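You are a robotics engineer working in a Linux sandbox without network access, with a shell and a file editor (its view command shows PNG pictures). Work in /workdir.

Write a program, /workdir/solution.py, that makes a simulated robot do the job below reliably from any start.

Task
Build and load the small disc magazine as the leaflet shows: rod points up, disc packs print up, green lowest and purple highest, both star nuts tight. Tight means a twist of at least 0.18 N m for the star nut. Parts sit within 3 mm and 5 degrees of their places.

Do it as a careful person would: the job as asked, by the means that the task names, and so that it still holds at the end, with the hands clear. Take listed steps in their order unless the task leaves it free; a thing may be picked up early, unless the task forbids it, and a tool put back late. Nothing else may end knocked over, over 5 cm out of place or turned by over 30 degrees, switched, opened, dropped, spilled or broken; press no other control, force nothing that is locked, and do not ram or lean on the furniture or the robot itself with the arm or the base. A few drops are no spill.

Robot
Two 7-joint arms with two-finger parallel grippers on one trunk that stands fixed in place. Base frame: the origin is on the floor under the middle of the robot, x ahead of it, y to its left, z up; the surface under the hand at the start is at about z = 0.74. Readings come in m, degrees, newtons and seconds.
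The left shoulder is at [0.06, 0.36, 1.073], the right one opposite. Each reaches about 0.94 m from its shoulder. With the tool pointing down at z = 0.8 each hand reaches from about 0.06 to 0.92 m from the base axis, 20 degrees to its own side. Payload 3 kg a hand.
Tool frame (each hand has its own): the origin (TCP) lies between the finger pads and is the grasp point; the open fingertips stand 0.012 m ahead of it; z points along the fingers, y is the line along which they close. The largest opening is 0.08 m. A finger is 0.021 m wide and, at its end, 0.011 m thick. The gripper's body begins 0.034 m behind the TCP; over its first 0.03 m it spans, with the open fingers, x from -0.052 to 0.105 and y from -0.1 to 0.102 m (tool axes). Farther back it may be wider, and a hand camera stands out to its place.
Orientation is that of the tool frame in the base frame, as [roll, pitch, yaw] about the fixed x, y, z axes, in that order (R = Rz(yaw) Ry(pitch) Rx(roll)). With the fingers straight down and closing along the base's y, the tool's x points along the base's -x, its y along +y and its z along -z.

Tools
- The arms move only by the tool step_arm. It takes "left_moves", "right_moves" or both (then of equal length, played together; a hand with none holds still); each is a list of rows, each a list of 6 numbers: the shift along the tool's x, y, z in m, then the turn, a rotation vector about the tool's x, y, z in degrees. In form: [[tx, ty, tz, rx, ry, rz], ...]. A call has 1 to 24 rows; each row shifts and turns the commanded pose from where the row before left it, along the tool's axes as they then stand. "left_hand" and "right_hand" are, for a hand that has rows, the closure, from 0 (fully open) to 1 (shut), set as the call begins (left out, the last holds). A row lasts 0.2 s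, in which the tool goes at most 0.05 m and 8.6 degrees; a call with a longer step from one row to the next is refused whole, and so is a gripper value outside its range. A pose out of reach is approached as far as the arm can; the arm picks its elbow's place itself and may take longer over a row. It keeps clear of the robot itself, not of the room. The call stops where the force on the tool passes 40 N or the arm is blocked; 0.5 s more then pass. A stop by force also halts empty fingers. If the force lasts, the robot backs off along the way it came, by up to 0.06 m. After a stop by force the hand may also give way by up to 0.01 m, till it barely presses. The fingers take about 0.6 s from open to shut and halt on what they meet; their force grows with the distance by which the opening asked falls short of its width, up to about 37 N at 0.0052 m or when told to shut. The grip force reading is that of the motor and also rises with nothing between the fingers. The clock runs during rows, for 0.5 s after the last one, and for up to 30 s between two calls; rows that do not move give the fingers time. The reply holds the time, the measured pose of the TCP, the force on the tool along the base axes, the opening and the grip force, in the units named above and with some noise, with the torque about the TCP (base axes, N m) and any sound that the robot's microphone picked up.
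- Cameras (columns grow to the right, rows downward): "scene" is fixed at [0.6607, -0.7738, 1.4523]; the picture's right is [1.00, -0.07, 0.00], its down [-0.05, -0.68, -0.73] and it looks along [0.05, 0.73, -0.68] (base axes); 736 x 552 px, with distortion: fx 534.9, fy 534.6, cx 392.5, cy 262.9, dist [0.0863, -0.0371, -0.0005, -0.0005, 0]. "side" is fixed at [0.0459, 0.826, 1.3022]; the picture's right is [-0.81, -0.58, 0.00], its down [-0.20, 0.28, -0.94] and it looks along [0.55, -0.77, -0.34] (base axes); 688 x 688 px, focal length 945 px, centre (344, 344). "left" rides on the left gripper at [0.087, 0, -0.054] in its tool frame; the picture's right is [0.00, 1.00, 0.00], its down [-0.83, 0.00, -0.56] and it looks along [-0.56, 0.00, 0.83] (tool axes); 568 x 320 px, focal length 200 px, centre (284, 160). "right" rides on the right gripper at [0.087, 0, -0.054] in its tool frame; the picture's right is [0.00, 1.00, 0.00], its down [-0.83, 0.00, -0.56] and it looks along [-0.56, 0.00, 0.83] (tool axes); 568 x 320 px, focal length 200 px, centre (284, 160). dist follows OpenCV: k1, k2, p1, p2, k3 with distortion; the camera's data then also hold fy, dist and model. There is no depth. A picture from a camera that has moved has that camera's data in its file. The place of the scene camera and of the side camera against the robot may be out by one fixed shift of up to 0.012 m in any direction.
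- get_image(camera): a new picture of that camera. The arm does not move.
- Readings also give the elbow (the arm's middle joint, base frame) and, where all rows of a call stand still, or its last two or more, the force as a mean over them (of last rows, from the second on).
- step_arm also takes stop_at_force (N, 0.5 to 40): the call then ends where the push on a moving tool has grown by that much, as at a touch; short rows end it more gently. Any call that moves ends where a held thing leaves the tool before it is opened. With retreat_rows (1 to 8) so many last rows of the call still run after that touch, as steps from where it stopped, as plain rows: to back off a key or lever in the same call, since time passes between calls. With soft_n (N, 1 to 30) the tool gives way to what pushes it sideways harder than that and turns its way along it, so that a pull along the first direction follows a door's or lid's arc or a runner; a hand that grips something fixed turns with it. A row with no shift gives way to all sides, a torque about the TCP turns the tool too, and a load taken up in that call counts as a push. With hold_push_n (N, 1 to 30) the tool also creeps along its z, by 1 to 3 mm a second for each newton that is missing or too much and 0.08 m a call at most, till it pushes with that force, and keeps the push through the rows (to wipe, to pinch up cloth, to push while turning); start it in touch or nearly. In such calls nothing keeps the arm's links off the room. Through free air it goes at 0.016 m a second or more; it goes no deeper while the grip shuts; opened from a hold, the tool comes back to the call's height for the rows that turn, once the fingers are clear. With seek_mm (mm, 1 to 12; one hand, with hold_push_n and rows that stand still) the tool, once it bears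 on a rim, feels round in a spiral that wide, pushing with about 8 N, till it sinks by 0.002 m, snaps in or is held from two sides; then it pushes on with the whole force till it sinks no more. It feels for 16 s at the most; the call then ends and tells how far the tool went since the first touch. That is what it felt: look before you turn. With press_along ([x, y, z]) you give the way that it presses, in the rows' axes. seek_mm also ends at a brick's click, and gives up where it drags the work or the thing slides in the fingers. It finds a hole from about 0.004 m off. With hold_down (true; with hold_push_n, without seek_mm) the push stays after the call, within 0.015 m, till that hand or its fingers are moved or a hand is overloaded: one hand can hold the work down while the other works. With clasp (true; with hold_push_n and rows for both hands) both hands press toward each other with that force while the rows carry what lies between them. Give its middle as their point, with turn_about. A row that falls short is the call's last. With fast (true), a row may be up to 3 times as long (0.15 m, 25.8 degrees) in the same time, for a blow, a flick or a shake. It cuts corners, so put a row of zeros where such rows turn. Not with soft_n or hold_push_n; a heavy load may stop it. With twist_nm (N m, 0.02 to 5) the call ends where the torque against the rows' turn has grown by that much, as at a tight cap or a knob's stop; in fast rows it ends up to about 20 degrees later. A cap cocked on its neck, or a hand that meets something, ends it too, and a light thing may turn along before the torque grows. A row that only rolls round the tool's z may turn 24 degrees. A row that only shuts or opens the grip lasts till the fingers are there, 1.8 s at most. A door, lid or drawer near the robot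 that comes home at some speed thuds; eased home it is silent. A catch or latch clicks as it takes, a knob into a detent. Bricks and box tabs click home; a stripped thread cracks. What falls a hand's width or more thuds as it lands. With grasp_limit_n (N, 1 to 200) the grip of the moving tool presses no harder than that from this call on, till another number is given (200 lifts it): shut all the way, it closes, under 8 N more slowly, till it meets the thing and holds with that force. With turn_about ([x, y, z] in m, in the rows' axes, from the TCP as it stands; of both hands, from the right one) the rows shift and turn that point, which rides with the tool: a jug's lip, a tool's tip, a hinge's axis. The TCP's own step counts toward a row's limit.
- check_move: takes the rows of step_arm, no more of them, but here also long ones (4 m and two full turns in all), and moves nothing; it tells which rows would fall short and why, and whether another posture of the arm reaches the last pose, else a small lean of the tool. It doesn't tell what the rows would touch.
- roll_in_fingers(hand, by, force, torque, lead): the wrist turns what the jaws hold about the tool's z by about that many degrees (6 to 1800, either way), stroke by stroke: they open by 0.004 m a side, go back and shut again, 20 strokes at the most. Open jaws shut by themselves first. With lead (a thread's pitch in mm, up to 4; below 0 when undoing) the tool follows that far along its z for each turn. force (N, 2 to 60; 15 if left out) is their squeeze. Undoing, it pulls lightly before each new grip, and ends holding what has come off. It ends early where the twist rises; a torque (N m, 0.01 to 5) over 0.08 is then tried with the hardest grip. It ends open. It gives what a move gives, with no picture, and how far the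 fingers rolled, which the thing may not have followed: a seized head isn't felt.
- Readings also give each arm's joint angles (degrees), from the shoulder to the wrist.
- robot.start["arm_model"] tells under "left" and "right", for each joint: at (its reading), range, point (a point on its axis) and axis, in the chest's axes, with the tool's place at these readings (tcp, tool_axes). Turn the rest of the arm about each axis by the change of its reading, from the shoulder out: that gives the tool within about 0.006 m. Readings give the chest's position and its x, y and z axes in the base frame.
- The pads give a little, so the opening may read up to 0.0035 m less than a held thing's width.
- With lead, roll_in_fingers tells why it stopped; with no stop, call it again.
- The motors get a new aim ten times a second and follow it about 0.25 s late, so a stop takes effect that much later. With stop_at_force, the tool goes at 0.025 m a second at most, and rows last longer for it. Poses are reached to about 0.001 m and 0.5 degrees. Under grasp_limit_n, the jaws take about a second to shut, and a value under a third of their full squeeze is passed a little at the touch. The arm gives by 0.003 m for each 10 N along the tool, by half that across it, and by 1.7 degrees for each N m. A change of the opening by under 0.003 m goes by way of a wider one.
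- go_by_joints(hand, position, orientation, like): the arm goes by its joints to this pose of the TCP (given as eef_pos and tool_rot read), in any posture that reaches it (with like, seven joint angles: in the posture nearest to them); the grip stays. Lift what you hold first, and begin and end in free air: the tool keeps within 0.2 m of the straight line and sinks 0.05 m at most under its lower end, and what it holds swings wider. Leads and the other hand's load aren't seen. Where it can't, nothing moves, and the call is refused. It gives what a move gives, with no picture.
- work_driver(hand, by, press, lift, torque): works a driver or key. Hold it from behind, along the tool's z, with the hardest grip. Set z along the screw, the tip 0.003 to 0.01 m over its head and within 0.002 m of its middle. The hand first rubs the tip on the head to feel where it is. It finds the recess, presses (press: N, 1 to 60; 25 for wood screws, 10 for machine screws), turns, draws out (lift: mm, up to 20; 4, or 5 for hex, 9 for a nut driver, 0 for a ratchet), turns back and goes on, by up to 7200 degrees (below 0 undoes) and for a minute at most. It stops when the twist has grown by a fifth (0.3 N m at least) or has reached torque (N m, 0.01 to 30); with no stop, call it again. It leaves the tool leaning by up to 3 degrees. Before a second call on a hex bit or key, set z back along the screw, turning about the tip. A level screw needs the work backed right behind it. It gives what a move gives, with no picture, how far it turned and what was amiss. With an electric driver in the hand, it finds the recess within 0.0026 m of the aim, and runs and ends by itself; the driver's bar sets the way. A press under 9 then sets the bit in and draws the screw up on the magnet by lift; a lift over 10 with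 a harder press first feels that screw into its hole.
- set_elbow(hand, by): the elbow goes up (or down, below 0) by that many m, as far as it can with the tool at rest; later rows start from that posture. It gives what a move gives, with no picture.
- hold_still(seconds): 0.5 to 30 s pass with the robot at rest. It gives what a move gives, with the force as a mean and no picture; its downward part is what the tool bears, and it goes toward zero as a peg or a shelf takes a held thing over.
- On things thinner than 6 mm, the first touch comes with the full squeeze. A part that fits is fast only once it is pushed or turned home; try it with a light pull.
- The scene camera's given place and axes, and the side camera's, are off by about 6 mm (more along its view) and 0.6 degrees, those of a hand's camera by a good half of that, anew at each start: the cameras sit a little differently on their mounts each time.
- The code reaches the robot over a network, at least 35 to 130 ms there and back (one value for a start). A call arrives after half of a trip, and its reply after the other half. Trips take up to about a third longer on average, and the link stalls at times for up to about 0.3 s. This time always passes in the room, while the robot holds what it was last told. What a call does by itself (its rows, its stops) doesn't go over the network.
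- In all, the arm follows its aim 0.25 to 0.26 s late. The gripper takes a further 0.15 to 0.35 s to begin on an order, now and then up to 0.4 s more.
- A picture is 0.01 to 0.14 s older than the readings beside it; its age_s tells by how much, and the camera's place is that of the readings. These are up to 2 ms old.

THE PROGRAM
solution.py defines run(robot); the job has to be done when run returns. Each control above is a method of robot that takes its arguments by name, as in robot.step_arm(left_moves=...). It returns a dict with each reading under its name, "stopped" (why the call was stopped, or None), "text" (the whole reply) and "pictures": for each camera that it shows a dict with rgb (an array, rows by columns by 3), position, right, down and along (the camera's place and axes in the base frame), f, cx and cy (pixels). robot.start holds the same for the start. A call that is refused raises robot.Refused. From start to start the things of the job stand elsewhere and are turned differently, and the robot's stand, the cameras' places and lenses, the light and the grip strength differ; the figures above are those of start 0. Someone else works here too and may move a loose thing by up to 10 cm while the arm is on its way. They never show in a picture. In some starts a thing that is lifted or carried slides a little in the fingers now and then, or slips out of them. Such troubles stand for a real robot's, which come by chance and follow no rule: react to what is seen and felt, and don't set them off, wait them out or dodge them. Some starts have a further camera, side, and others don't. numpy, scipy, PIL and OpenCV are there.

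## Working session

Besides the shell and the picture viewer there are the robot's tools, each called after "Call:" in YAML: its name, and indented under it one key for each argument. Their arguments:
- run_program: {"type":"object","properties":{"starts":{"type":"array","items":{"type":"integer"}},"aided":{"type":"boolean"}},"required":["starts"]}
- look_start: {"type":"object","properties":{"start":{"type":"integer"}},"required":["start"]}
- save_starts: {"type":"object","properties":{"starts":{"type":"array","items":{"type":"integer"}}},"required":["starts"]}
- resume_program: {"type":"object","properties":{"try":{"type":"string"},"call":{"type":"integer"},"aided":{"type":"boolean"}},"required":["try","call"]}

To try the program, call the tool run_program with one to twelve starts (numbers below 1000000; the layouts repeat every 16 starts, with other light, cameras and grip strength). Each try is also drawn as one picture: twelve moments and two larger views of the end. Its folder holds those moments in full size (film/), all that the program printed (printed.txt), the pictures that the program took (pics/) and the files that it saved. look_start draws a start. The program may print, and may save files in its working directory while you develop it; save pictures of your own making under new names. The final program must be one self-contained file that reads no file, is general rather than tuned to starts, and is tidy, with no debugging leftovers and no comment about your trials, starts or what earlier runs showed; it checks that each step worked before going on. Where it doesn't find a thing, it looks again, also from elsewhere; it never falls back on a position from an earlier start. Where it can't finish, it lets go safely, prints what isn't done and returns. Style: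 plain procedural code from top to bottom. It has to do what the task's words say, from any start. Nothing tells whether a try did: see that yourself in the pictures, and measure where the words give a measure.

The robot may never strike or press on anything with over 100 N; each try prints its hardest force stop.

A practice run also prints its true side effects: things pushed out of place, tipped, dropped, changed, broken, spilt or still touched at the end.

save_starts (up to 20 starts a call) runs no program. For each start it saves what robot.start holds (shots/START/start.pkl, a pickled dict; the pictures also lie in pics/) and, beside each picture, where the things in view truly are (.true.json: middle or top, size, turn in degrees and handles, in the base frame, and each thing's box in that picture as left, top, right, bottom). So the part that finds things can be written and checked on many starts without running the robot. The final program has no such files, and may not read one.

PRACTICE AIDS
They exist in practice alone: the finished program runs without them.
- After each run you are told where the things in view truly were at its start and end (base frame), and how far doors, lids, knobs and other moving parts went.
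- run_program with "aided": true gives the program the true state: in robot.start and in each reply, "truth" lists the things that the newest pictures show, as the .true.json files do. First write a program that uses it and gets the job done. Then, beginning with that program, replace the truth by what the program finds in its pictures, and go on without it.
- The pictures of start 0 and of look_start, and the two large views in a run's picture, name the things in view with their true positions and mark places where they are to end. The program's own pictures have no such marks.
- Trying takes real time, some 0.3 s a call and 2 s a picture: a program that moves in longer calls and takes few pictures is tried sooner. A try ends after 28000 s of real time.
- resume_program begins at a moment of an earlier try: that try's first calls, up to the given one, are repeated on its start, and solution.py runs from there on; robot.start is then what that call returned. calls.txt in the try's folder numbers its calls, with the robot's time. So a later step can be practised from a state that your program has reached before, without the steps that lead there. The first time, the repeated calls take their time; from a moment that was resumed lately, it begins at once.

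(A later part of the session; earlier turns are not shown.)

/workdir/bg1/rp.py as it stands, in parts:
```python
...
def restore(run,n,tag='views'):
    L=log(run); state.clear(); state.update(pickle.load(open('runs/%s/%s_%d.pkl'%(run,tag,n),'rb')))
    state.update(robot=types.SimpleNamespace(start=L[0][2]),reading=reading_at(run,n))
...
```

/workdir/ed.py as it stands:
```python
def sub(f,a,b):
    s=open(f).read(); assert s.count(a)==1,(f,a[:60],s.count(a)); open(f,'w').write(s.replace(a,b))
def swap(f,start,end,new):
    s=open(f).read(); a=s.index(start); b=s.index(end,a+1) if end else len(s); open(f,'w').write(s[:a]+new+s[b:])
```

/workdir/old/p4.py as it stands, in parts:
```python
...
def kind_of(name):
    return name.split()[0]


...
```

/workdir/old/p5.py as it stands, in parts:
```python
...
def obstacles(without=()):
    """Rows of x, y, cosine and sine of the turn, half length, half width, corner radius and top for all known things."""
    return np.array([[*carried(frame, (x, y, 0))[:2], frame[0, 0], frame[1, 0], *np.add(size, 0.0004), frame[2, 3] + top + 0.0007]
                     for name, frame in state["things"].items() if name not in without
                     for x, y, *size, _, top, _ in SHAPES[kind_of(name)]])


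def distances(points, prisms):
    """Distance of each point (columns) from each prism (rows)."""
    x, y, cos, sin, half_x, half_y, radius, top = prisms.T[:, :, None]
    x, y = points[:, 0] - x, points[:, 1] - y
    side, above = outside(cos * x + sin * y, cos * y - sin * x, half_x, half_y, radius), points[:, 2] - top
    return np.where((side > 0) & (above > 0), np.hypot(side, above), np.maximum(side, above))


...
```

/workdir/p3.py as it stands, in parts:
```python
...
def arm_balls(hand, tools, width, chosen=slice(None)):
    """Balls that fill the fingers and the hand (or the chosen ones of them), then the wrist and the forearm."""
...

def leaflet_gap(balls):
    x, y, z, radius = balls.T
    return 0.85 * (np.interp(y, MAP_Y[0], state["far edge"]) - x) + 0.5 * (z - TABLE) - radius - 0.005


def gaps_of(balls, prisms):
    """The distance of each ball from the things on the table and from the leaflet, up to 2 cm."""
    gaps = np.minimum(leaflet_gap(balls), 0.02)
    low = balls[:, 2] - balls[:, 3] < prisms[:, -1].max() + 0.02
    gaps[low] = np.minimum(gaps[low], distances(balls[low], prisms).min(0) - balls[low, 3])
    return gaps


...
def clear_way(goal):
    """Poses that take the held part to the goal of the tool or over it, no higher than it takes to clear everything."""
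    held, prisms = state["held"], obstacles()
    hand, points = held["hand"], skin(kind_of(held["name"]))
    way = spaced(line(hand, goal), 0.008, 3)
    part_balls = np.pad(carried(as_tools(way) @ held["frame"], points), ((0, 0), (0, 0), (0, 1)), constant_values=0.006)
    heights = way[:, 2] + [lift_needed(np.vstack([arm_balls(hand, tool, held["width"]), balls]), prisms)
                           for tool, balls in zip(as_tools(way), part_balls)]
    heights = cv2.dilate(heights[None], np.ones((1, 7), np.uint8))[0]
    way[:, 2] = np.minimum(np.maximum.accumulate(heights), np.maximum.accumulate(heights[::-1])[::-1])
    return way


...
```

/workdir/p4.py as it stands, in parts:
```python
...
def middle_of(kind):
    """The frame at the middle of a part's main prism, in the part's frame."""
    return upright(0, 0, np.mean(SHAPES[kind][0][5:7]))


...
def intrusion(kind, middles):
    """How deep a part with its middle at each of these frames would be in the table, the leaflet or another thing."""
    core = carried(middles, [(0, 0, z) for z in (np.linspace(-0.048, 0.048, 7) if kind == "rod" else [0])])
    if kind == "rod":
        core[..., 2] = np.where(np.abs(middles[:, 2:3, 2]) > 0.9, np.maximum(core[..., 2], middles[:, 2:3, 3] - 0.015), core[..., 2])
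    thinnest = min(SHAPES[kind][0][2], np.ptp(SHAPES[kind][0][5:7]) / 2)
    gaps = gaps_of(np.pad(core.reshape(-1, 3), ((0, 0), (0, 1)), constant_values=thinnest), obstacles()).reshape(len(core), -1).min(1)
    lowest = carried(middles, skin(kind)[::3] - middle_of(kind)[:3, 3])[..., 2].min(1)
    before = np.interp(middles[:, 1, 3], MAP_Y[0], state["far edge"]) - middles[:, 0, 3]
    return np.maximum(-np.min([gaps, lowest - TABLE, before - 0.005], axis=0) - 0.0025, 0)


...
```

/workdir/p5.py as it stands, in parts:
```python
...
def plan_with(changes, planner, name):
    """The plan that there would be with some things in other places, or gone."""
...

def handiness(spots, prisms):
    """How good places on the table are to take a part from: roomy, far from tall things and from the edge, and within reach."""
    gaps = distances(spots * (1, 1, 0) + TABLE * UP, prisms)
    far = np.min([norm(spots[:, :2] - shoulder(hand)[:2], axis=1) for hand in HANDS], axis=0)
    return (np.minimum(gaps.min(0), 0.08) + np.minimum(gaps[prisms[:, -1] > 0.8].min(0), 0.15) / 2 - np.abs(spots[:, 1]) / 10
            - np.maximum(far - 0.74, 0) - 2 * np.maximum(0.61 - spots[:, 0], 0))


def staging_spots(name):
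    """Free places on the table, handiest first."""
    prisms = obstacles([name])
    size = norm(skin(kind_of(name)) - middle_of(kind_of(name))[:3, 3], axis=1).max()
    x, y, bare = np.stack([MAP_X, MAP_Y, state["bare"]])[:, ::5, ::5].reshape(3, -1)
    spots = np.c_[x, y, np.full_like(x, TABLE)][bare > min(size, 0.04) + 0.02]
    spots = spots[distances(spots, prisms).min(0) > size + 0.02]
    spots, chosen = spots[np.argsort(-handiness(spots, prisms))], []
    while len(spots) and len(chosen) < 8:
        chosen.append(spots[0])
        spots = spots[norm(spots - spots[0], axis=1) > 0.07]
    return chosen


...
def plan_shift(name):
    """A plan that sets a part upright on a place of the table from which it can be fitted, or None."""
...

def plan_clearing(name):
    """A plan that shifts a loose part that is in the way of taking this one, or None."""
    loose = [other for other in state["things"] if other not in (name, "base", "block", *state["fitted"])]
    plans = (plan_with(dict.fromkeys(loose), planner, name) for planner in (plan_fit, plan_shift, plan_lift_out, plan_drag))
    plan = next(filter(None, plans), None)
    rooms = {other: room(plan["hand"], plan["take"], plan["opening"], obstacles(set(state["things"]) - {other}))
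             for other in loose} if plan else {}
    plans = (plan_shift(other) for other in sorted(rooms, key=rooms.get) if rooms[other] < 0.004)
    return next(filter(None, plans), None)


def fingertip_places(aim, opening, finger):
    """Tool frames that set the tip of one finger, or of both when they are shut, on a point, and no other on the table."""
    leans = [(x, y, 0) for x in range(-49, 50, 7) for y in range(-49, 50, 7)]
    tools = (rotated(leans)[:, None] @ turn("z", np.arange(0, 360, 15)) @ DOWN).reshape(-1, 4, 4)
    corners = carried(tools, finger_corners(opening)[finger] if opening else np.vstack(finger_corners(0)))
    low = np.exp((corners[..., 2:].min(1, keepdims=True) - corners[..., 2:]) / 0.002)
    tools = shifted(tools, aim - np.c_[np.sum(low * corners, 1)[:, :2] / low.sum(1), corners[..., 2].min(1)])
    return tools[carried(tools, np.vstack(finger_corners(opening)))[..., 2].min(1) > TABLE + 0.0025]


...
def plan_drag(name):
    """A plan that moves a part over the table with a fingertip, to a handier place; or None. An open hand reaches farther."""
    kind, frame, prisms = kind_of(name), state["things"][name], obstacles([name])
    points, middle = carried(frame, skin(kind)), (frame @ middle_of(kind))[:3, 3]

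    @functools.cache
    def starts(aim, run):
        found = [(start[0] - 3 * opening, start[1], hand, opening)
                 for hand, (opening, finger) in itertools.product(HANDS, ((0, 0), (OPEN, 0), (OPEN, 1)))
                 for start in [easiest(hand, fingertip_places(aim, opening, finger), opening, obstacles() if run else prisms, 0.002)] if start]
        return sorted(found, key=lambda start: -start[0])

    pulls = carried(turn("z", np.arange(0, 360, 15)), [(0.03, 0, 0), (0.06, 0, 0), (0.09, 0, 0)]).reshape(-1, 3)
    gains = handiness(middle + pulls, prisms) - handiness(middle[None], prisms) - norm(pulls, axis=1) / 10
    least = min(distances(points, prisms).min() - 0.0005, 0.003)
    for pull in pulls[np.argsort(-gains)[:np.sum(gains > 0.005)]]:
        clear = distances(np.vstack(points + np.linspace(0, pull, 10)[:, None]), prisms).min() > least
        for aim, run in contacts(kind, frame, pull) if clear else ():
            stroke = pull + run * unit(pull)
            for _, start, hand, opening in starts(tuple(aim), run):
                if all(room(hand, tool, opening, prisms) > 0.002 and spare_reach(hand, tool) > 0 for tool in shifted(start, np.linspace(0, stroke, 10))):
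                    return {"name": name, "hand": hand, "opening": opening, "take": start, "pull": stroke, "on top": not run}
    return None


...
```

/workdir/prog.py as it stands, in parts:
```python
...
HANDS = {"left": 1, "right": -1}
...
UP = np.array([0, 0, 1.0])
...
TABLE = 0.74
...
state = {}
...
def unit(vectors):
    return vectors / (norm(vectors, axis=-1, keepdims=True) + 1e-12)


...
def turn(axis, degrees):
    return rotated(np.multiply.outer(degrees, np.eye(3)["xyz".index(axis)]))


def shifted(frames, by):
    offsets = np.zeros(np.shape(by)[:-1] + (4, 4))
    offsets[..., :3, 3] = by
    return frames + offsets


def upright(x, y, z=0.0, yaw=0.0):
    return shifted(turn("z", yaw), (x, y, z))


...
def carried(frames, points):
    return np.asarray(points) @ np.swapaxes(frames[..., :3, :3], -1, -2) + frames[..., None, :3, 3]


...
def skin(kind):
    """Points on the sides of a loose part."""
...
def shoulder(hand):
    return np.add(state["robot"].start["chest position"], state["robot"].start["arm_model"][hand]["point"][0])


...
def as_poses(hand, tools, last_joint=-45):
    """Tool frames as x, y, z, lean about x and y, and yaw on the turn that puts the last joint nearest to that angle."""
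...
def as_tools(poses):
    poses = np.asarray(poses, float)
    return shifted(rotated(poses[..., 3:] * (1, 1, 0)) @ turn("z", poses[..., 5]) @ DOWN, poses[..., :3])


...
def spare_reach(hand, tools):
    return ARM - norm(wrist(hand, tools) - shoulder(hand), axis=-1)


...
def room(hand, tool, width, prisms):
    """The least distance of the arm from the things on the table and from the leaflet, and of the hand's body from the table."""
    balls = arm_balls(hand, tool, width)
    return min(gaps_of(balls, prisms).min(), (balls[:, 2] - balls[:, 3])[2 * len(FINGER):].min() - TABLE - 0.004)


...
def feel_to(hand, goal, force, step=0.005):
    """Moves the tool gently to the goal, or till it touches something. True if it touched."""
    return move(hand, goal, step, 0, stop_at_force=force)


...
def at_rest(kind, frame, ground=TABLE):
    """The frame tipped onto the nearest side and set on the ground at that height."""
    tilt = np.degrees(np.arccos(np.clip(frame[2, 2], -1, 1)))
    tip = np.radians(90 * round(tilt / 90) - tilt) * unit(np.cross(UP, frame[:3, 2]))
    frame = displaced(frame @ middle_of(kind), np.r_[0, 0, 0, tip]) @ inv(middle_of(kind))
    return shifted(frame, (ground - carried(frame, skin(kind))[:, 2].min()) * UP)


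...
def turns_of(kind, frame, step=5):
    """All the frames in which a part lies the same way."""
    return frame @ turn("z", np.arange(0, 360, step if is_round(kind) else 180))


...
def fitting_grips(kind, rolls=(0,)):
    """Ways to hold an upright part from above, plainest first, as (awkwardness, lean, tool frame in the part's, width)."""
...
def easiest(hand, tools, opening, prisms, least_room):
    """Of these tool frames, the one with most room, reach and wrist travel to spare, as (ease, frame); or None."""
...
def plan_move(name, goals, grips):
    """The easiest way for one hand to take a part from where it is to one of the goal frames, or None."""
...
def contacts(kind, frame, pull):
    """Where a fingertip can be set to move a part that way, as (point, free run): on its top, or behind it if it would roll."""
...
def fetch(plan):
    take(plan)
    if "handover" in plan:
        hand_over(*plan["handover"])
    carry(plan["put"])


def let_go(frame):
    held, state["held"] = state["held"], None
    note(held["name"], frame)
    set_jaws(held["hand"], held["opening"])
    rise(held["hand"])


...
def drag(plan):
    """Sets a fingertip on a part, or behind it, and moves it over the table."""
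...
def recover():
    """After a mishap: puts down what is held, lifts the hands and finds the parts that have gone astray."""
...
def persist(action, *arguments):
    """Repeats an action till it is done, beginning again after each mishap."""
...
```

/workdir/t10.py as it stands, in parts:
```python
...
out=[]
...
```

```bash
cd /workdir && pkill -f t17.py; cat v/r3.txt | cut -c1-200 | tail -n +4; cat > /tmp/e5.py <<'EOF'
from ed import *
swap('p5.py','def handiness(','def staging_spots(','''def handiness(spots, prisms):
    """How good places on the table are to take a part from: roomy, within reach, off the edge and not behind tall things."""
    spots = spots * (1, 1, 0) + TABLE * UP
    scores = []
    for hand in HANDS:
        inward = (shoulder(hand) - spots) * (1, 1, 0)
        too_far = np.maximum(norm(inward, axis=1, keepdims=True) - 0.74, 0)
        headroom = distances(spots + 0.6 * too_far * unit(inward), prisms[prisms[:, -1] > 0.8]).min(0)
        scores.append(np.minimum(headroom, 0.15) / 2 - too_far[:, 0])
    return (np.max(scores, axis=0) + np.minimum(distances(spots, prisms).min(0), 0.08)
            - np.abs(spots[:, 1]) / 10 - 2 * np.maximum(0.61 - spots[:, 0], 0))


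''')
swap('p5.py','def plan_clearing(','def fingertip_places(','''def plan_clearing(name):
    """A plan that shifts a loose part that is in the way of taking or moving this one, or None."""
    loose = [other for other in state["things"] if other not in (name, "base", "block", *state["fitted"])]
    plans = (plan_with(dict.fromkeys(loose), planner, name) for planner in (plan_fit, plan_shift, plan_lift_out, plan_drag))
    plan = next(filter(None, plans), None)
    if plan is None:
        return None
    stroke = np.linspace(0, plan.get("pull", 0 * UP), 8)
    balls = np.vstack(arm_balls(plan["hand"], shifted(plan["take"], stroke), plan["opening"]))
    if "pull" in plan:
        balls = np.vstack([balls, as_balls(np.vstack(carried(shifted(state["things"][name], stroke), skin(kind_of(name)))), 0.03)])
    rooms = {other: gaps_of(balls, obstacles(set(state["things"]) - {other})).min() for other in loose}
    plans = (plan_shift(other) for other in sorted(rooms, key=rooms.get) if rooms[other] < 0.004)
    return next(filter(None, plans), None)


''')
sub('p3.py','def leaflet_gap(','''def as_balls(points, radius):
    return np.concatenate([points, np.full_like(points[..., :1], radius)], -1)


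def leaflet_gap(''')
sub('p3.py','part_balls = np.pad(carried(as_tools(way) @ held["frame"], points), ((0, 0), (0, 0), (0, 1)), constant_values=0.006)','part_balls = as_balls(carried(as_tools(way) @ held["frame"], points), 0.006)')
sub('p4.py','gaps_of(np.pad(core.reshape(-1, 3), ((0, 0), (0, 1)), constant_values=thinnest), obstacles())','gaps_of(as_balls(core.reshape(-1, 3), thinnest), obstacles())')
sub('p5.py','[(0.03, 0, 0), (0.06, 0, 0), (0.09, 0, 0)]','[(length, 0, 0) for length in (0.03, 0.06, 0.09, 0.13)]')
EOF
python /tmp/e5.py && ./mk.sh; cat > x.py <<'EOF'
from t11 import *
import rp
rp.restore('022_start70',176,'step');state['failed']=[];out.clear();t0=time.time()
try:persist(do_step,2)
except Stuck as e:out.append(str(e))
print(round(time.time()-t0),out);print((state['things']['rod 4']@middle_of('rod'))[:3,3])
EOF
OMP_NUM_THREADS=1 python x.py
```

```text
14 0 on27 [0.08 0.15] [ 0.8 -0.6] 3 rod 1:l e0.1 l38 y-45>l0 y90 HO
15 3 on15 [-0.    0.11] [-0.2 -0.9] 1 rod 4:l e1.5 l6 y-100>l0 y135 HO
16 2 flat [0.05 0.16] [-0.3 -0.9] 12 SWEEP rod 3 0 [-0.09  0.05  0.  ] [ -7.  -7. -15.]; rod 3:l e1.6 l0 y-109>l0 y44 HO
17 2 on23 [0.01 0.18] [-0.9  0.2] 1 rod 4:l e0.3 l11 y-189>l20 y54 HO
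18 3 on17 [0.02 0.1 ] [-0.1 -0.9] 1 rod 2:l e1.5 l8 y-94>l0 y135 HO
19 2 on27 [0.04 0.05] [ 0.2 -1. ] 2 rod 3:l e0.5 l22 y-80>l0 y44 HO
20 3 on24 [0.02 0.22] [ 0.9 -0.1] 1 rod 2:l e0.5 l15 y1>l0 y135 HO
21 1 on17 [0.05 0.06] [-0.2 -0.9] 5 rod 3:l e-0.0 l20 y-106>l0 y74 HO
22 3 on27 [0.08 0.14] [0.8 0.5] 1 rod 4:l e0.3 l22 y31>l0 y135 HO
57 ['SHIFT rod 2:l e2.9 l15 y-51>l15 y-70 to [0.6  0.06]', 'SWEEP rod 4 0.08 [-0.   -0.04  0.  ] [  14.  -28. -195.]', 'SWEEP rod 4 0.08 [ 0.02 -0.07  0.  ] [  0. -28. 180.]', 'SWEEP rod 4 0.08 [ 0.04 -0.14  0.  ] [  0. -28. 180.]', 'SWEEP rod 4 0.08 [-0.1 -0.1  0. ] [-14. -42. 165.]', 'rod 4:r e1.4 l10 y-19>l0 y-75 HO']
[ 0.7482 -0.0051  0.801 ]
```

```bash
cd /workdir && cat > exp4.py <<'EOF'
"""lay a rod (or the cylinder) down, move it with a fingertip in several ways, then do the job"""
import numpy as np,dev
def go(P,robot,mode,p):
    from numpy.linalg import inv,norm
    S=P.state;S.clear();S.update({"robot": robot, "reading": robot.start, "bases": {}, "fitted": {}, "missing": {}, "held": None,"in block": set(P.BLOCK_HOLES), "shifted": set(), "failed": []})
    P.persist(P.find_everything);name=mode['name'];kind=P.kind_of(name)
    def topple():
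        P.recover()
        spot=P.staging_spots(name)[0];F=P.upright(*spot,mode['yaw'])@P.turn('y',28 if kind=='rod' else 40);F=P.shifted(F,.004*P.UP if kind=='rod' else .01*P.UP)
        plan=P.plan_move(name,P.turns_of(kind,F,10),P.fitting_grips(kind));P.fetch(plan);h=plan['hand']
        P.feel_to(h,plan['put'],3,.003);P.let_go(F);S['missing'][name]=P.at_rest(kind,F@P.turn('y',40));del S['things'][name];return True
    P.persist(topple)
    def trial(angle,along,opening,length,top=False):
        P.recover();F=S['things'][name];m=(F@P.middle_of(kind))[:3,3];prisms=P.obstacles([name]);pts=P.carried(F,P.skin(kind))
        across=P.unit(np.cross(F[:3,2],P.UP));best=None
        pulls=[P.carried(P.turn('z',a),[s*across*length])[0] for s in (1,-1) for a in (angle,-angle)]
        for pull in sorted(pulls,key=lambda q:-P.handiness((m+q)[None],prisms)[0]):
            if P.distances(np.vstack(pts+np.linspace(0,pull,10)[:,None]),prisms).min()<.01:continue
            C=P.contacts(kind,F,pull);aim,run=C[min(along,len(C)-1)]
            for h in P.HANDS:
              for finger in (0,1):
                tools=P.fingertip_places(aim,opening,finger)
                if mode.get('lean'):tools=tools[tools[:,2,2]>-np.cos(np.radians(mode['lean']))]
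                st=P.easiest(h,tools,opening,P.obstacles() if run else prisms,.002)
                if st and all(P.room(h,t,opening,prisms)>.002 and P.spare_reach(h,t)>0 for t in P.shifted(st[1],np.linspace(0,pull+run*P.unit(pull),10))) and(best is None or st[0]>best[0]):best=st[0],h,st[1],pull,run
            if best:break
        if not best:p('no room for',angle,along,opening);return True
        _,h,tool,pull,run=best
        P.drag({"name": name, "hand": h, "opening": opening, "take": tool, "pull": pull+run*P.unit(pull), "on top": not run})
        P.recover();G=S['things'][name];d=(G@P.middle_of(kind))[:3,3]-m
        p('TRIAL','ang',angle,'along',along,'open',opening,'lean',P.as_poses(h,tool)[3:].round(),'pull',(pull[:2]*1000).round(),'moved',(d[:2]*1000).round(),'axis',F[:2,2].round(2),'->',G[:2,2].round(2));return True
    for t in mode['trials']:P.persist(trial,*t)
    for step in range(mode.get('steps',6)):P.persist(P.do_step,step)
EOF
python - <<'EOF'
import json
A=[[0,0,0,.07],[90,0,0,.06],[0,1,0,.07],[30,0,0,.07]]
B=[[0,0,.08,.07],[90,0,.08,.06],[0,2,.08,.07]]
m={"default":{}}
m["80"]=dict(exp='exp4',name='rod 4',yaw=90,trials=A)
m["82"]=dict(exp='exp4',name='rod 3',yaw=0,trials=B,lean=30)
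m["83"]=dict(exp='exp4',name='rod 2',yaw=-90,trials=A,lean=30)
m["85"]=dict(exp='exp4',name='cylinder',yaw=90,trials=A[:2],steps=2)
m["87"]=dict(exp='exp4',name='rod 1',yaw=45,trials=[])
m["88"]=dict(exp='exp4',name='rod 1',yaw=-120,trials=[])
m["91"]=dict(exp='exp4',name='cylinder',yaw=-45,trials=[],steps=2)
m["93"]=dict(exp='exp4',name='cylinder',yaw=170,trials=B[:2],steps=2,lean=30)
json.dump(m,open('modes.json','w'))
EOF
```

```text
(no output)
```

Call:
run_program:
  starts: [80,82,83,85,87,88,91,93]
  aided: true

```text
start 80: the program ran to its end; ended at 1033 s after 506 calls; force stops 0; side effects: none; picture: runs/023_start80/film.png
truly, at the start (base frame, m): lift cylinder middle [0.653, 0.13, 0.764], turned 120.0 degrees; lift plate middle [0.643, 0.06, 0.747], turned -76.0 degrees; guide rod middle [0.795, 0.247, 0.801], turned -53.0 degrees; guide rod middle [0.822, 0.21, 0.801], turned -53.0 degrees; guide rod middle [0.85, 0.173, 0.801], turned -53.0 degrees; guide rod middle [0.878, 0.137, 0.801], turned -53.0 degrees; fine disc pack middle [0.66, -0.192, 0.747], turned -25.0 degrees; medium disc pack middle [0.787, -0.256, 0.747], turned -148.0 degrees; coarse disc pack middle [0.693, -0.297, 0.747], turned -18.0 degrees; ring plate middle [0.756, -0.41, 0.745], turned 160.0 degrees; star nut middle [0.747, -0.152, 0.749], turned -12.0 degrees; star nut middle [0.867, -0.063, 0.749], turned -118.0 degrees
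truly, at the end (base frame, m): lift cylinder middle [0.73, -0.03, 0.772], turned 140.0 degrees; lift plate middle [0.731, -0.03, 0.792], turned -82.0 degrees; guide rod middle [0.748, -0.005, 0.801], turned -81.0 degrees; guide rod middle [0.748, -0.056, 0.801], turned -105.0 degrees; guide rod middle [0.712, -0.005, 0.801], turned -175.0 degrees; guide rod middle [0.712, -0.056, 0.801], turned -90.0 degrees; fine disc pack middle [0.66, -0.192, 0.747], turned -25.0 degrees; medium disc pack middle [0.787, -0.256, 0.747], turned -148.0 degrees; coarse disc pack middle [0.693, -0.297, 0.747], turned -18.0 degrees; ring plate middle [0.756, -0.41, 0.745], turned 160.0 degrees; star nut middle [0.618, 0.167, 0.749], turned -8.0 degrees; star nut middle [0.598, -0.108, 0.749], turned -79.0 degrees; rod block middle [0.836, 0.192, 0.754], turned -53.0 degrees; leaflet middle [1.084, -0.096, 0.873], turned -85.0 degrees
TRIAL ang 0 along 0 open 0 lean [ 0. 14.  0.] pull [70. -1.] moved [73. -1.] axis [0.02 1.  ] -> [0.03 1.  ]
TRIAL ang 90 along 0 open 0 lean [  0.  -0. -45.] pull [ 2. 60.] moved [ 3. 31.] axis [0.03 1.  ] -> [0.04 1.  ]
TRIAL ang 0 along 1 open 0 lean [  0. -14.   0.] pull [-70.   3.] moved [-45.  12.] axis [0.04 1.  ] -> [0.65 0.76]
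TRIAL ang 30 along 0 open 0 lean [ -7.  -7. -45.] pull [-24.  66.] moved [-32.  30.] axis [0.65 0.76] -> [0.3  0.95]
The cylinder slipped out of the fingers.
The right arm was stopped: stopped in row 2 (right hand): the held thing left the tool; the commanded pose is now the measured one

start 82: the program ran to its end; ended at 70 s after 36 calls; force stops 0; side effects: none; picture: runs/023_start82/film.png
truly, at the start (base frame, m): lift cylinder middle [0.564, 0.291, 0.764], turned 27.0 degrees; lift plate middle [0.689, 0.35, 0.747], turned 100.0 degrees; guide rod middle [0.797, 0.382, 0.801], turned -84.0 degrees; guide rod middle [0.802, 0.336, 0.801], turned -84.0 degrees; guide rod middle [0.806, 0.29, 0.801], turned -84.0 degrees; guide rod middle [0.811, 0.244, 0.801], turned -84.0 degrees; fine disc pack middle [0.667, -0.045, 0.747], turned -142.0 degrees; medium disc pack middle [0.644, 0.115, 0.747], turned -62.0 degrees; coarse disc pack middle [0.861, -0.24, 0.747], turned -141.0 degrees; ring plate middle [0.657, -0.346, 0.745], turned -109.0 degrees; star nut middle [0.716, 0.248, 0.749], turned 51.0 degrees; star nut middle [0.603, 0.044, 0.749], turned 131.0 degrees; rod block middle [0.804, 0.313, 0.754], turned -84.0 degrees
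truly, at the end (base frame, m): lift cylinder middle [0.564, 0.291, 0.764], turned 27.0 degrees; lift plate middle [0.689, 0.35, 0.747], turned 100.0 degrees; guide rod middle [0.797, 0.382, 0.801], turned -84.0 degrees; guide rod middle [0.802, 0.336, 0.801], turned -84.0 degrees; guide rod middle [0.806, 0.29, 0.801], turned -84.0 degrees; guide rod middle [0.811, 0.244, 0.801], turned -84.0 degrees; fine disc pack middle [0.667, -0.045, 0.747], turned -142.0 degrees; medium disc pack middle [0.644, 0.115, 0.747], turned -62.0 degrees; coarse disc pack middle [0.861, -0.24, 0.747], turned -141.0 degrees; ring plate middle [0.657, -0.346, 0.745], turned -109.0 degrees; star nut middle [0.716, 0.248, 0.749], turned 51.0 degrees; star nut middle [0.603, 0.044, 0.749], turned 131.0 degrees; rod block middle [0.804, 0.313, 0.754], turned -84.0 degrees; leaflet middle [1.019, 0.113, 0.873], turned -81.0 degrees
ERROR :
  File "/workdir/dev.py", line 64, in main
    if 'exp' in mode:importlib.import_module(mode['exp']).go(P,robot,mode,p)
                     ~~~~~~~~~~~~~~~~~~~~~~~~~~~~~~~~~~~~~~~^^^^^^^^^^^^^^^^
  File "/workdir/exp4.py", line 12, in go
    P.persist(topple)
    ~~~~~~~~~^^^^^^^^
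  File "/workdir/prog.py", line 1623, in persist
    if action(*arguments):
       ~~~~~~^^^^^^^^^^^^
  File "/workdir/exp4.py", line 10, in topple
    plan=P.plan_move(name,P.turns_of(kind,F,10),P.fitting_grips(kind));P.fetch(plan);h=plan['hand']
                                                                       ~~~~~~~^^^^^^
  File "/workdir/prog.py", line 1437, in fetch
    take(plan)
    ~~~~^^^^^^
  File "/workdir/prog.py", line 1391, in take
    name, hand, opening = plan["name"], plan["hand"], plan["opening"]
                          ~~~~^^^^^^^^
TypeError: 'NoneType' object is not subscriptable

start 83: the program ran to its end; ended at 771 s after 236 calls; force stops 0; side effects: loader rod2 on the floor; picture: runs/023_start83/film.png
truly, at the start (base frame, m): lift cylinder middle [0.666, 0.202, 0.764], turned -70.0 degrees; lift plate middle [0.615, -0.083, 0.747], turned 40.0 degrees; guide rod middle [0.78, 0.278, 0.801], turned -64.0 degrees; guide rod middle [0.8, 0.236, 0.801], turned -64.0 degrees; guide rod middle [0.82, 0.195, 0.801], turned -64.0 degrees; guide rod middle [0.84, 0.154, 0.801], turned -64.0 degrees; fine disc pack middle [0.628, -0.198, 0.747], turned -172.0 degrees; medium disc pack middle [0.735, -0.328, 0.747], turned -122.0 degrees; coarse disc pack middle [0.849, -0.463, 0.747], turned 134.0 degrees; ring plate middle [0.864, -0.126, 0.745], turned -2.0 degrees; star nut middle [0.772, -0.235, 0.749], turned 44.0 degrees; star nut middle [0.59, -0.396, 0.749], turned -123.0 degrees; rod block middle [0.81, 0.216, 0.754], turned -64.0 degrees
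truly, at the end (base frame, m): lift cylinder middle [0.666, 0.202, 0.764], turned -70.0 degrees; lift plate middle [0.615, -0.083, 0.747], turned 40.0 degrees; guide rod middle [0.78, 0.278, 0.801], turned -64.0 degrees; guide rod middle [0.8, 0.236, 0.801], turned -64.0 degrees; guide rod middle [0.523, -0.642, 0.005], turned -56.0 degrees; guide rod middle [0.84, 0.154, 0.801], turned -64.0 degrees; fine disc pack middle [0.628, -0.198, 0.747], turned -172.0 degrees; medium disc pack middle [0.735, -0.328, 0.747], turned -122.0 degrees; coarse disc pack middle [0.849, -0.463, 0.747], turned 134.0 degrees; ring plate middle [0.864, -0.126, 0.745], turned -2.0 degrees; star nut middle [0.772, -0.235, 0.749], turned 44.0 degrees; star nut middle [0.59, -0.396, 0.749], turned -123.0 degrees; worn disc middle [0.72, -0.85, 0.754], turned -50.0 degrees; rod block middle [0.81, 0.216, 0.754], turned -64.0 degrees
TRIAL ang 0 along 0 open 0 lean [-14. -28. 180.] pull [-70.   0.] moved [-64.   2.] axis [-0. -1.] -> [-0.06 -1.  ]
TRIAL ang 90 along 0 open 0 lean [ 28.  14. -60.] pull [ 3. 60.] moved [-0. 54.] axis [-0.06 -1.  ] -> [-0.05 -1.  ]
ERROR    if 'exp' in mode:importlib.import_module(mode['exp']).go(P,robot,mode,p)
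                     ~~~~~~~~~~~~~~~~~~~~~~~~~~~~~~~~~~~~~~~^^^^^^^^^^^^^^^^
  File "/workdir/exp4.py", line 32, in go
    for t in mode['trials']:P.persist(trial,*t)
                            ~~~~~~~~~^^^^^^^^^^
  File "/workdir/prog.py", line 1623, in persist
    if action(*arguments):
       ~~~~~~^^^^^^^^^^^^
  File "/workdir/exp4.py", line 30, in trial
    P.recover();G=S['things'][name];d=(G@P.middle_of(kind))[:3,3]-m
    ~~~~~~~~~^^
  File "/workdir/prog.py", line 1572, in recover
    kind, frame = kind_of(name), search(name)
                                 ~~~~~~^^^^^^
  File "/workdir/dev.py", line 54, in search
    F=search0(name);m=(F@P.middle_of(P.kind_of(name)))[:3,3]
  File "/workdir/prog.py", line 1061, in search
    raise Stuck("The %s is not found." % name)
prog.Stuck: The rod 2 is not found.

start 85: the program ran to its end; ended at 440 s after 202 calls; force stops 0; side effects: none; picture: runs/023_start85/film.png
truly, at the start (base frame, m): lift cylinder middle [0.569, 0.0, 0.764], turned -112.0 degrees; lift plate middle [0.676, 0.235, 0.747], turned 7.0 degrees; guide rod middle [0.885, 0.366, 0.801], turned -120.0 degrees; guide rod middle [0.863, 0.326, 0.801], turned -120.0 degrees; guide rod middle [0.84, 0.287, 0.801], turned -120.0 degrees; guide rod middle [0.817, 0.247, 0.801], turned -120.0 degrees; fine disc pack middle [0.592, -0.268, 0.747], turned 141.0 degrees; medium disc pack middle [0.562, 0.188, 0.747], turned 134.0 degrees; coarse disc pack middle [0.823, -0.063, 0.747], turned 98.0 degrees; ring plate middle [0.652, -0.033, 0.745], turned 103.0 degrees; star nut middle [0.618, 0.111, 0.749], turned -114.0 degrees; star nut middle [0.795, -0.158, 0.749], turned -108.0 degrees
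truly, at the end (base frame, m): lift cylinder middle [0.73, 0.069, 0.772], turned 54.0 degrees; lift plate middle [0.73, 0.069, 0.792], turned -54.0 degrees; guide rod middle [0.885, 0.366, 0.801], turned -120.0 degrees; guide rod middle [0.863, 0.326, 0.801], turned -120.0 degrees; guide rod middle [0.84, 0.287, 0.801], turned -120.0 degrees; guide rod middle [0.817, 0.247, 0.801], turned -120.0 degrees; fine disc pack middle [0.592, -0.268, 0.747], turned 141.0 degrees; medium disc pack middle [0.562, 0.188, 0.747], turned 134.0 degrees; coarse disc pack middle [0.823, -0.063, 0.747], turned 98.0 degrees; ring plate middle [0.652, -0.033, 0.745], turned 103.0 degrees; star nut middle [0.618, 0.111, 0.749], turned -114.0 degrees; star nut middle [0.795, -0.158, 0.749], turned -108.0 degrees; rod block middle [0.851, 0.306, 0.754], turned -120.0 degrees; leaflet middle [1.075, 0.147, 0.873], turned -81.0 degrees
TRIAL ang 0 along 0 open 0 lean [  0. -14.   0.] pull [-70.  -3.] moved [-68.  -0.] axis [-0.04  1.  ] -> [0.03 1.  ]
TRIAL ang 90 along 0 open 0 lean [ 0. -0. 60.] pull [ -2. -60.] moved [  2. -40.] axis [0.03 1.  ] -> [0.02 1.  ]

start 87: the program ran to its end; ended at 486 s after 277 calls; force stops 0; side effects: none; picture: runs/023_start87/film.png
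truly, at the start (base frame, m): lift cylinder middle [0.798, -0.074, 0.764], turned -152.0 degrees; lift plate middle [0.718, 0.069, 0.747], turned -56.0 degrees; guide rod middle [0.84, 0.168, 0.801], turned -97.0 degrees; guide rod middle [0.834, 0.122, 0.801], turned -97.0 degrees; guide rod middle [0.828, 0.077, 0.801], turned -97.0 degrees; guide rod middle [0.822, 0.031, 0.801], turned -97.0 degrees; fine disc pack middle [0.634, -0.084, 0.747], turned 1.0 degrees; medium disc pack middle [0.839, -0.342, 0.747], turned -15.0 degrees; coarse disc pack middle [0.612, -0.314, 0.747], turned 24.0 degrees; ring plate middle [0.67, -0.539, 0.745], turned 139.0 degrees; star nut middle [0.692, -0.346, 0.749], turned 53.0 degrees; star nut middle [0.791, -0.416, 0.749], turned 50.0 degrees; rod block middle [0.831, 0.099, 0.754], turned -97.0 degrees
truly, at the end (base frame, m): lift cylinder middle [0.73, -0.13, 0.772], turned -80.0 degrees; lift plate middle [0.73, -0.13, 0.792], turned -116.0 degrees; guide rod middle [0.748, -0.156, 0.801], turned -89.0 degrees; guide rod middle [0.712, -0.105, 0.801], turned -40.0 degrees; guide rod middle [0.712, -0.156, 0.801], turned -90.0 degrees; guide rod middle [0.748, -0.105, 0.801], turned -103.0 degrees; fine disc pack middle [0.634, -0.084, 0.747], turned 1.0 degrees; medium disc pack middle [0.839, -0.342, 0.747], turned -15.0 degrees; coarse disc pack middle [0.612, -0.314, 0.747], turned 24.0 degrees; ring plate middle [0.67, -0.539, 0.745], turned 139.0 degrees; star nut middle [0.692, -0.346, 0.749], turned 53.0 degrees; star nut middle [0.791, -0.416, 0.749], turned 50.0 degrees; rod block middle [0.831, 0.099, 0.754], turned -97.0 degrees; leaflet middle [1.052, -0.026, 0.873], turned -80.0 degrees

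start 88: the program ran to its end; ended at 606 s after 339 calls; force stops 0; side effects: none; picture: runs/023_start88/film.png
truly, at the start (base frame, m): lift cylinder middle [0.641, 0.148, 0.764], turned -149.0 degrees; lift plate middle [0.594, 0.229, 0.747], turned 129.0 degrees; guide rod middle [0.809, 0.264, 0.801], turned -59.0 degrees; guide rod middle [0.832, 0.225, 0.801], turned -59.0 degrees; guide rod middle [0.856, 0.185, 0.801], turned -59.0 degrees; guide rod middle [0.879, 0.146, 0.801], turned -59.0 degrees; fine disc pack middle [0.655, -0.04, 0.747], turned 138.0 degrees; medium disc pack middle [0.697, -0.312, 0.747], turned -30.0 degrees; coarse disc pack middle [0.887, -0.413, 0.747], turned 2.0 degrees; ring plate middle [0.83, -0.155, 0.745], turned 30.0 degrees; star nut middle [0.685, -0.136, 0.749], turned 36.0 degrees; star nut middle [0.852, 0.063, 0.749], turned -138.0 degrees; rod block middle [0.844, 0.205, 0.754], turned -59.0 degrees
truly, at the end (base frame, m): lift cylinder middle [0.73, -0.031, 0.772], turned -144.0 degrees; lift plate middle [0.73, -0.03, 0.792], turned 125.0 degrees; guide rod middle [0.748, -0.056, 0.801], turned -160.0 degrees; guide rod middle [0.712, -0.005, 0.801], turned -141.0 degrees; guide rod middle [0.712, -0.056, 0.801], turned -95.0 degrees; guide rod middle [0.748, -0.005, 0.801], turned -61.0 degrees; fine disc pack middle [0.797, -0.286, 0.747], turned -177.0 degrees; medium disc pack middle [0.697, -0.312, 0.747], turned -30.0 degrees; coarse disc pack middle [0.887, -0.413, 0.747], turned 2.0 degrees; ring plate middle [0.83, -0.155, 0.745], turned 30.0 degrees; star nut middle [0.599, 0.18, 0.749], turned 61.0 degrees; star nut middle [0.615, 0.089, 0.749], turned 158.0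 degrees; rod block middle [0.844, 0.205, 0.754], turned -59.0 degrees; leaflet middle [1.034, -0.154, 0.873], turned -86.0 degrees

start 91: the program ran to its end; ended at 378 s after 216 calls; force stops 0; side effects: none; picture: runs/023_start91/film.png
truly, at the start (base frame, m): lift cylinder middle [0.638, 0.148, 0.764], turned 107.0 degrees; lift plate middle [0.599, 0.285, 0.747], turned -155.0 degrees; guide rod middle [0.827, 0.272, 0.801], turned -120.0 degrees; guide rod middle [0.804, 0.232, 0.801], turned -120.0 degrees; guide rod middle [0.781, 0.192, 0.801], turned -120.0 degrees; guide rod middle [0.758, 0.152, 0.801], turned -120.0 degrees; fine disc pack middle [0.862, -0.333, 0.747], turned -34.0 degrees; medium disc pack middle [0.753, -0.117, 0.747], turned 8.0 degrees; coarse disc pack middle [0.598, -0.009, 0.747], turned -39.0 degrees; ring plate middle [0.886, -0.11, 0.745], turned 61.0 degrees; star nut middle [0.807, 0.06, 0.749], turned -164.0 degrees; star nut middle [0.88, 0.062, 0.749], turned -149.0 degrees; rod block middle [0.793, 0.212, 0.754], turned -120.0 degrees
truly, at the end (base frame, m): lift cylinder middle [0.73, 0.02, 0.772], turned -120.0 degrees; lift plate middle [0.73, 0.019, 0.792], turned 144.0 degrees; guide rod middle [0.827, 0.272, 0.801], turned -120.0 degrees; guide rod middle [0.804, 0.232, 0.801], turned -120.0 degrees; guide rod middle [0.781, 0.192, 0.801], turned -120.0 degrees; guide rod middle [0.758, 0.152, 0.801], turned -120.0 degrees; fine disc pack middle [0.862, -0.333, 0.747], turned -34.0 degrees; medium disc pack middle [0.753, -0.117, 0.747], turned 8.0 degrees; coarse disc pack middle [0.598, -0.009, 0.747], turned -39.0 degrees; ring plate middle [0.886, -0.11, 0.745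], turned 61.0 degrees; star nut middle [0.807, 0.06, 0.749], turned -164.0 degrees; star nut middle [0.88, 0.062, 0.749], turned -149.0 degrees; rod block middle [0.793, 0.212, 0.754], turned -120.0 degrees; leaflet middle [1.084, 0.055, 0.873], turned -94.0 degrees

start 93: the program ran to its end; ended at 458 s after 208 calls; force stops 0; side effects: none; picture: runs/023_start93/film.png
truly, at the start (base frame, m): lift cylinder middle [0.776, -0.183, 0.764], turned -20.0 degrees; lift plate middle [0.565, 0.045, 0.747], turned 103.0 degrees; guide rod middle [0.864, 0.275, 0.801], turned -121.0 degrees; guide rod middle [0.841, 0.235, 0.801], turned -121.0 degrees; guide rod middle [0.817, 0.196, 0.801], turned -121.0 degrees; guide rod middle [0.793, 0.156, 0.801], turned -121.0 degrees; fine disc pack middle [0.913, -0.153, 0.747], turned -57.0 degrees; medium disc pack middle [0.667, 0.099, 0.747], turned 18.0 degrees; coarse disc pack middle [0.686, -0.434, 0.747], turned -174.0 degrees; ring plate middle [0.644, -0.15, 0.745], turned -84.0 degrees; star nut middle [0.874, 0.038, 0.749], turned 25.0 degrees; star nut middle [0.815, -0.315, 0.749], turned -172.0 degrees; rod block middle [0.829, 0.215, 0.754], turned -121.0 degrees
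truly, at the end (base frame, m): lift cylinder middle [0.73, -0.03, 0.772], turned 127.0 degrees; lift plate middle [0.731, -0.03, 0.792], turned 112.0 degrees; guide rod middle [0.864, 0.275, 0.801], turned -121.0 degrees; guide rod middle [0.841, 0.235, 0.801], turned -121.0 degrees; guide rod middle [0.817, 0.196, 0.801], turned -121.0 degrees; guide rod middle [0.793, 0.156, 0.801], turned -121.0 degrees; fine disc pack middle [0.913, -0.153, 0.747], turned -57.0 degrees; medium disc pack middle [0.667, 0.099, 0.747], turned 18.0 degrees; coarse disc pack middle [0.686, -0.434, 0.747], turned -174.0 degrees; ring plate middle [0.644, -0.15, 0.745], turned -84.0 degrees; star nut middle [0.874, 0.038, 0.749], turned 25.0 degrees; star nut middle [0.815, -0.315, 0.749], turned -172.0 degrees; rod block middle [0.829, 0.215, 0.754], turned -121.0 degrees; leaflet middle [1.093, -0.05, 0.873], turned -87.0 degrees
TRIAL ang 0 along 0 open 0.08 lean [-14. -28. -30.] pull [13. 69.] moved [19. 71.] axis [-0.98  0.18] -> [-0.92  0.4 ]
TRIAL ang 90 along 0 open 0.08 lean [-28. -14. -60.] pull [ 55. -24.] moved [ 26. -12.] axis [-0.92  0.4 ] -> [-0.92  0.4 ]
```

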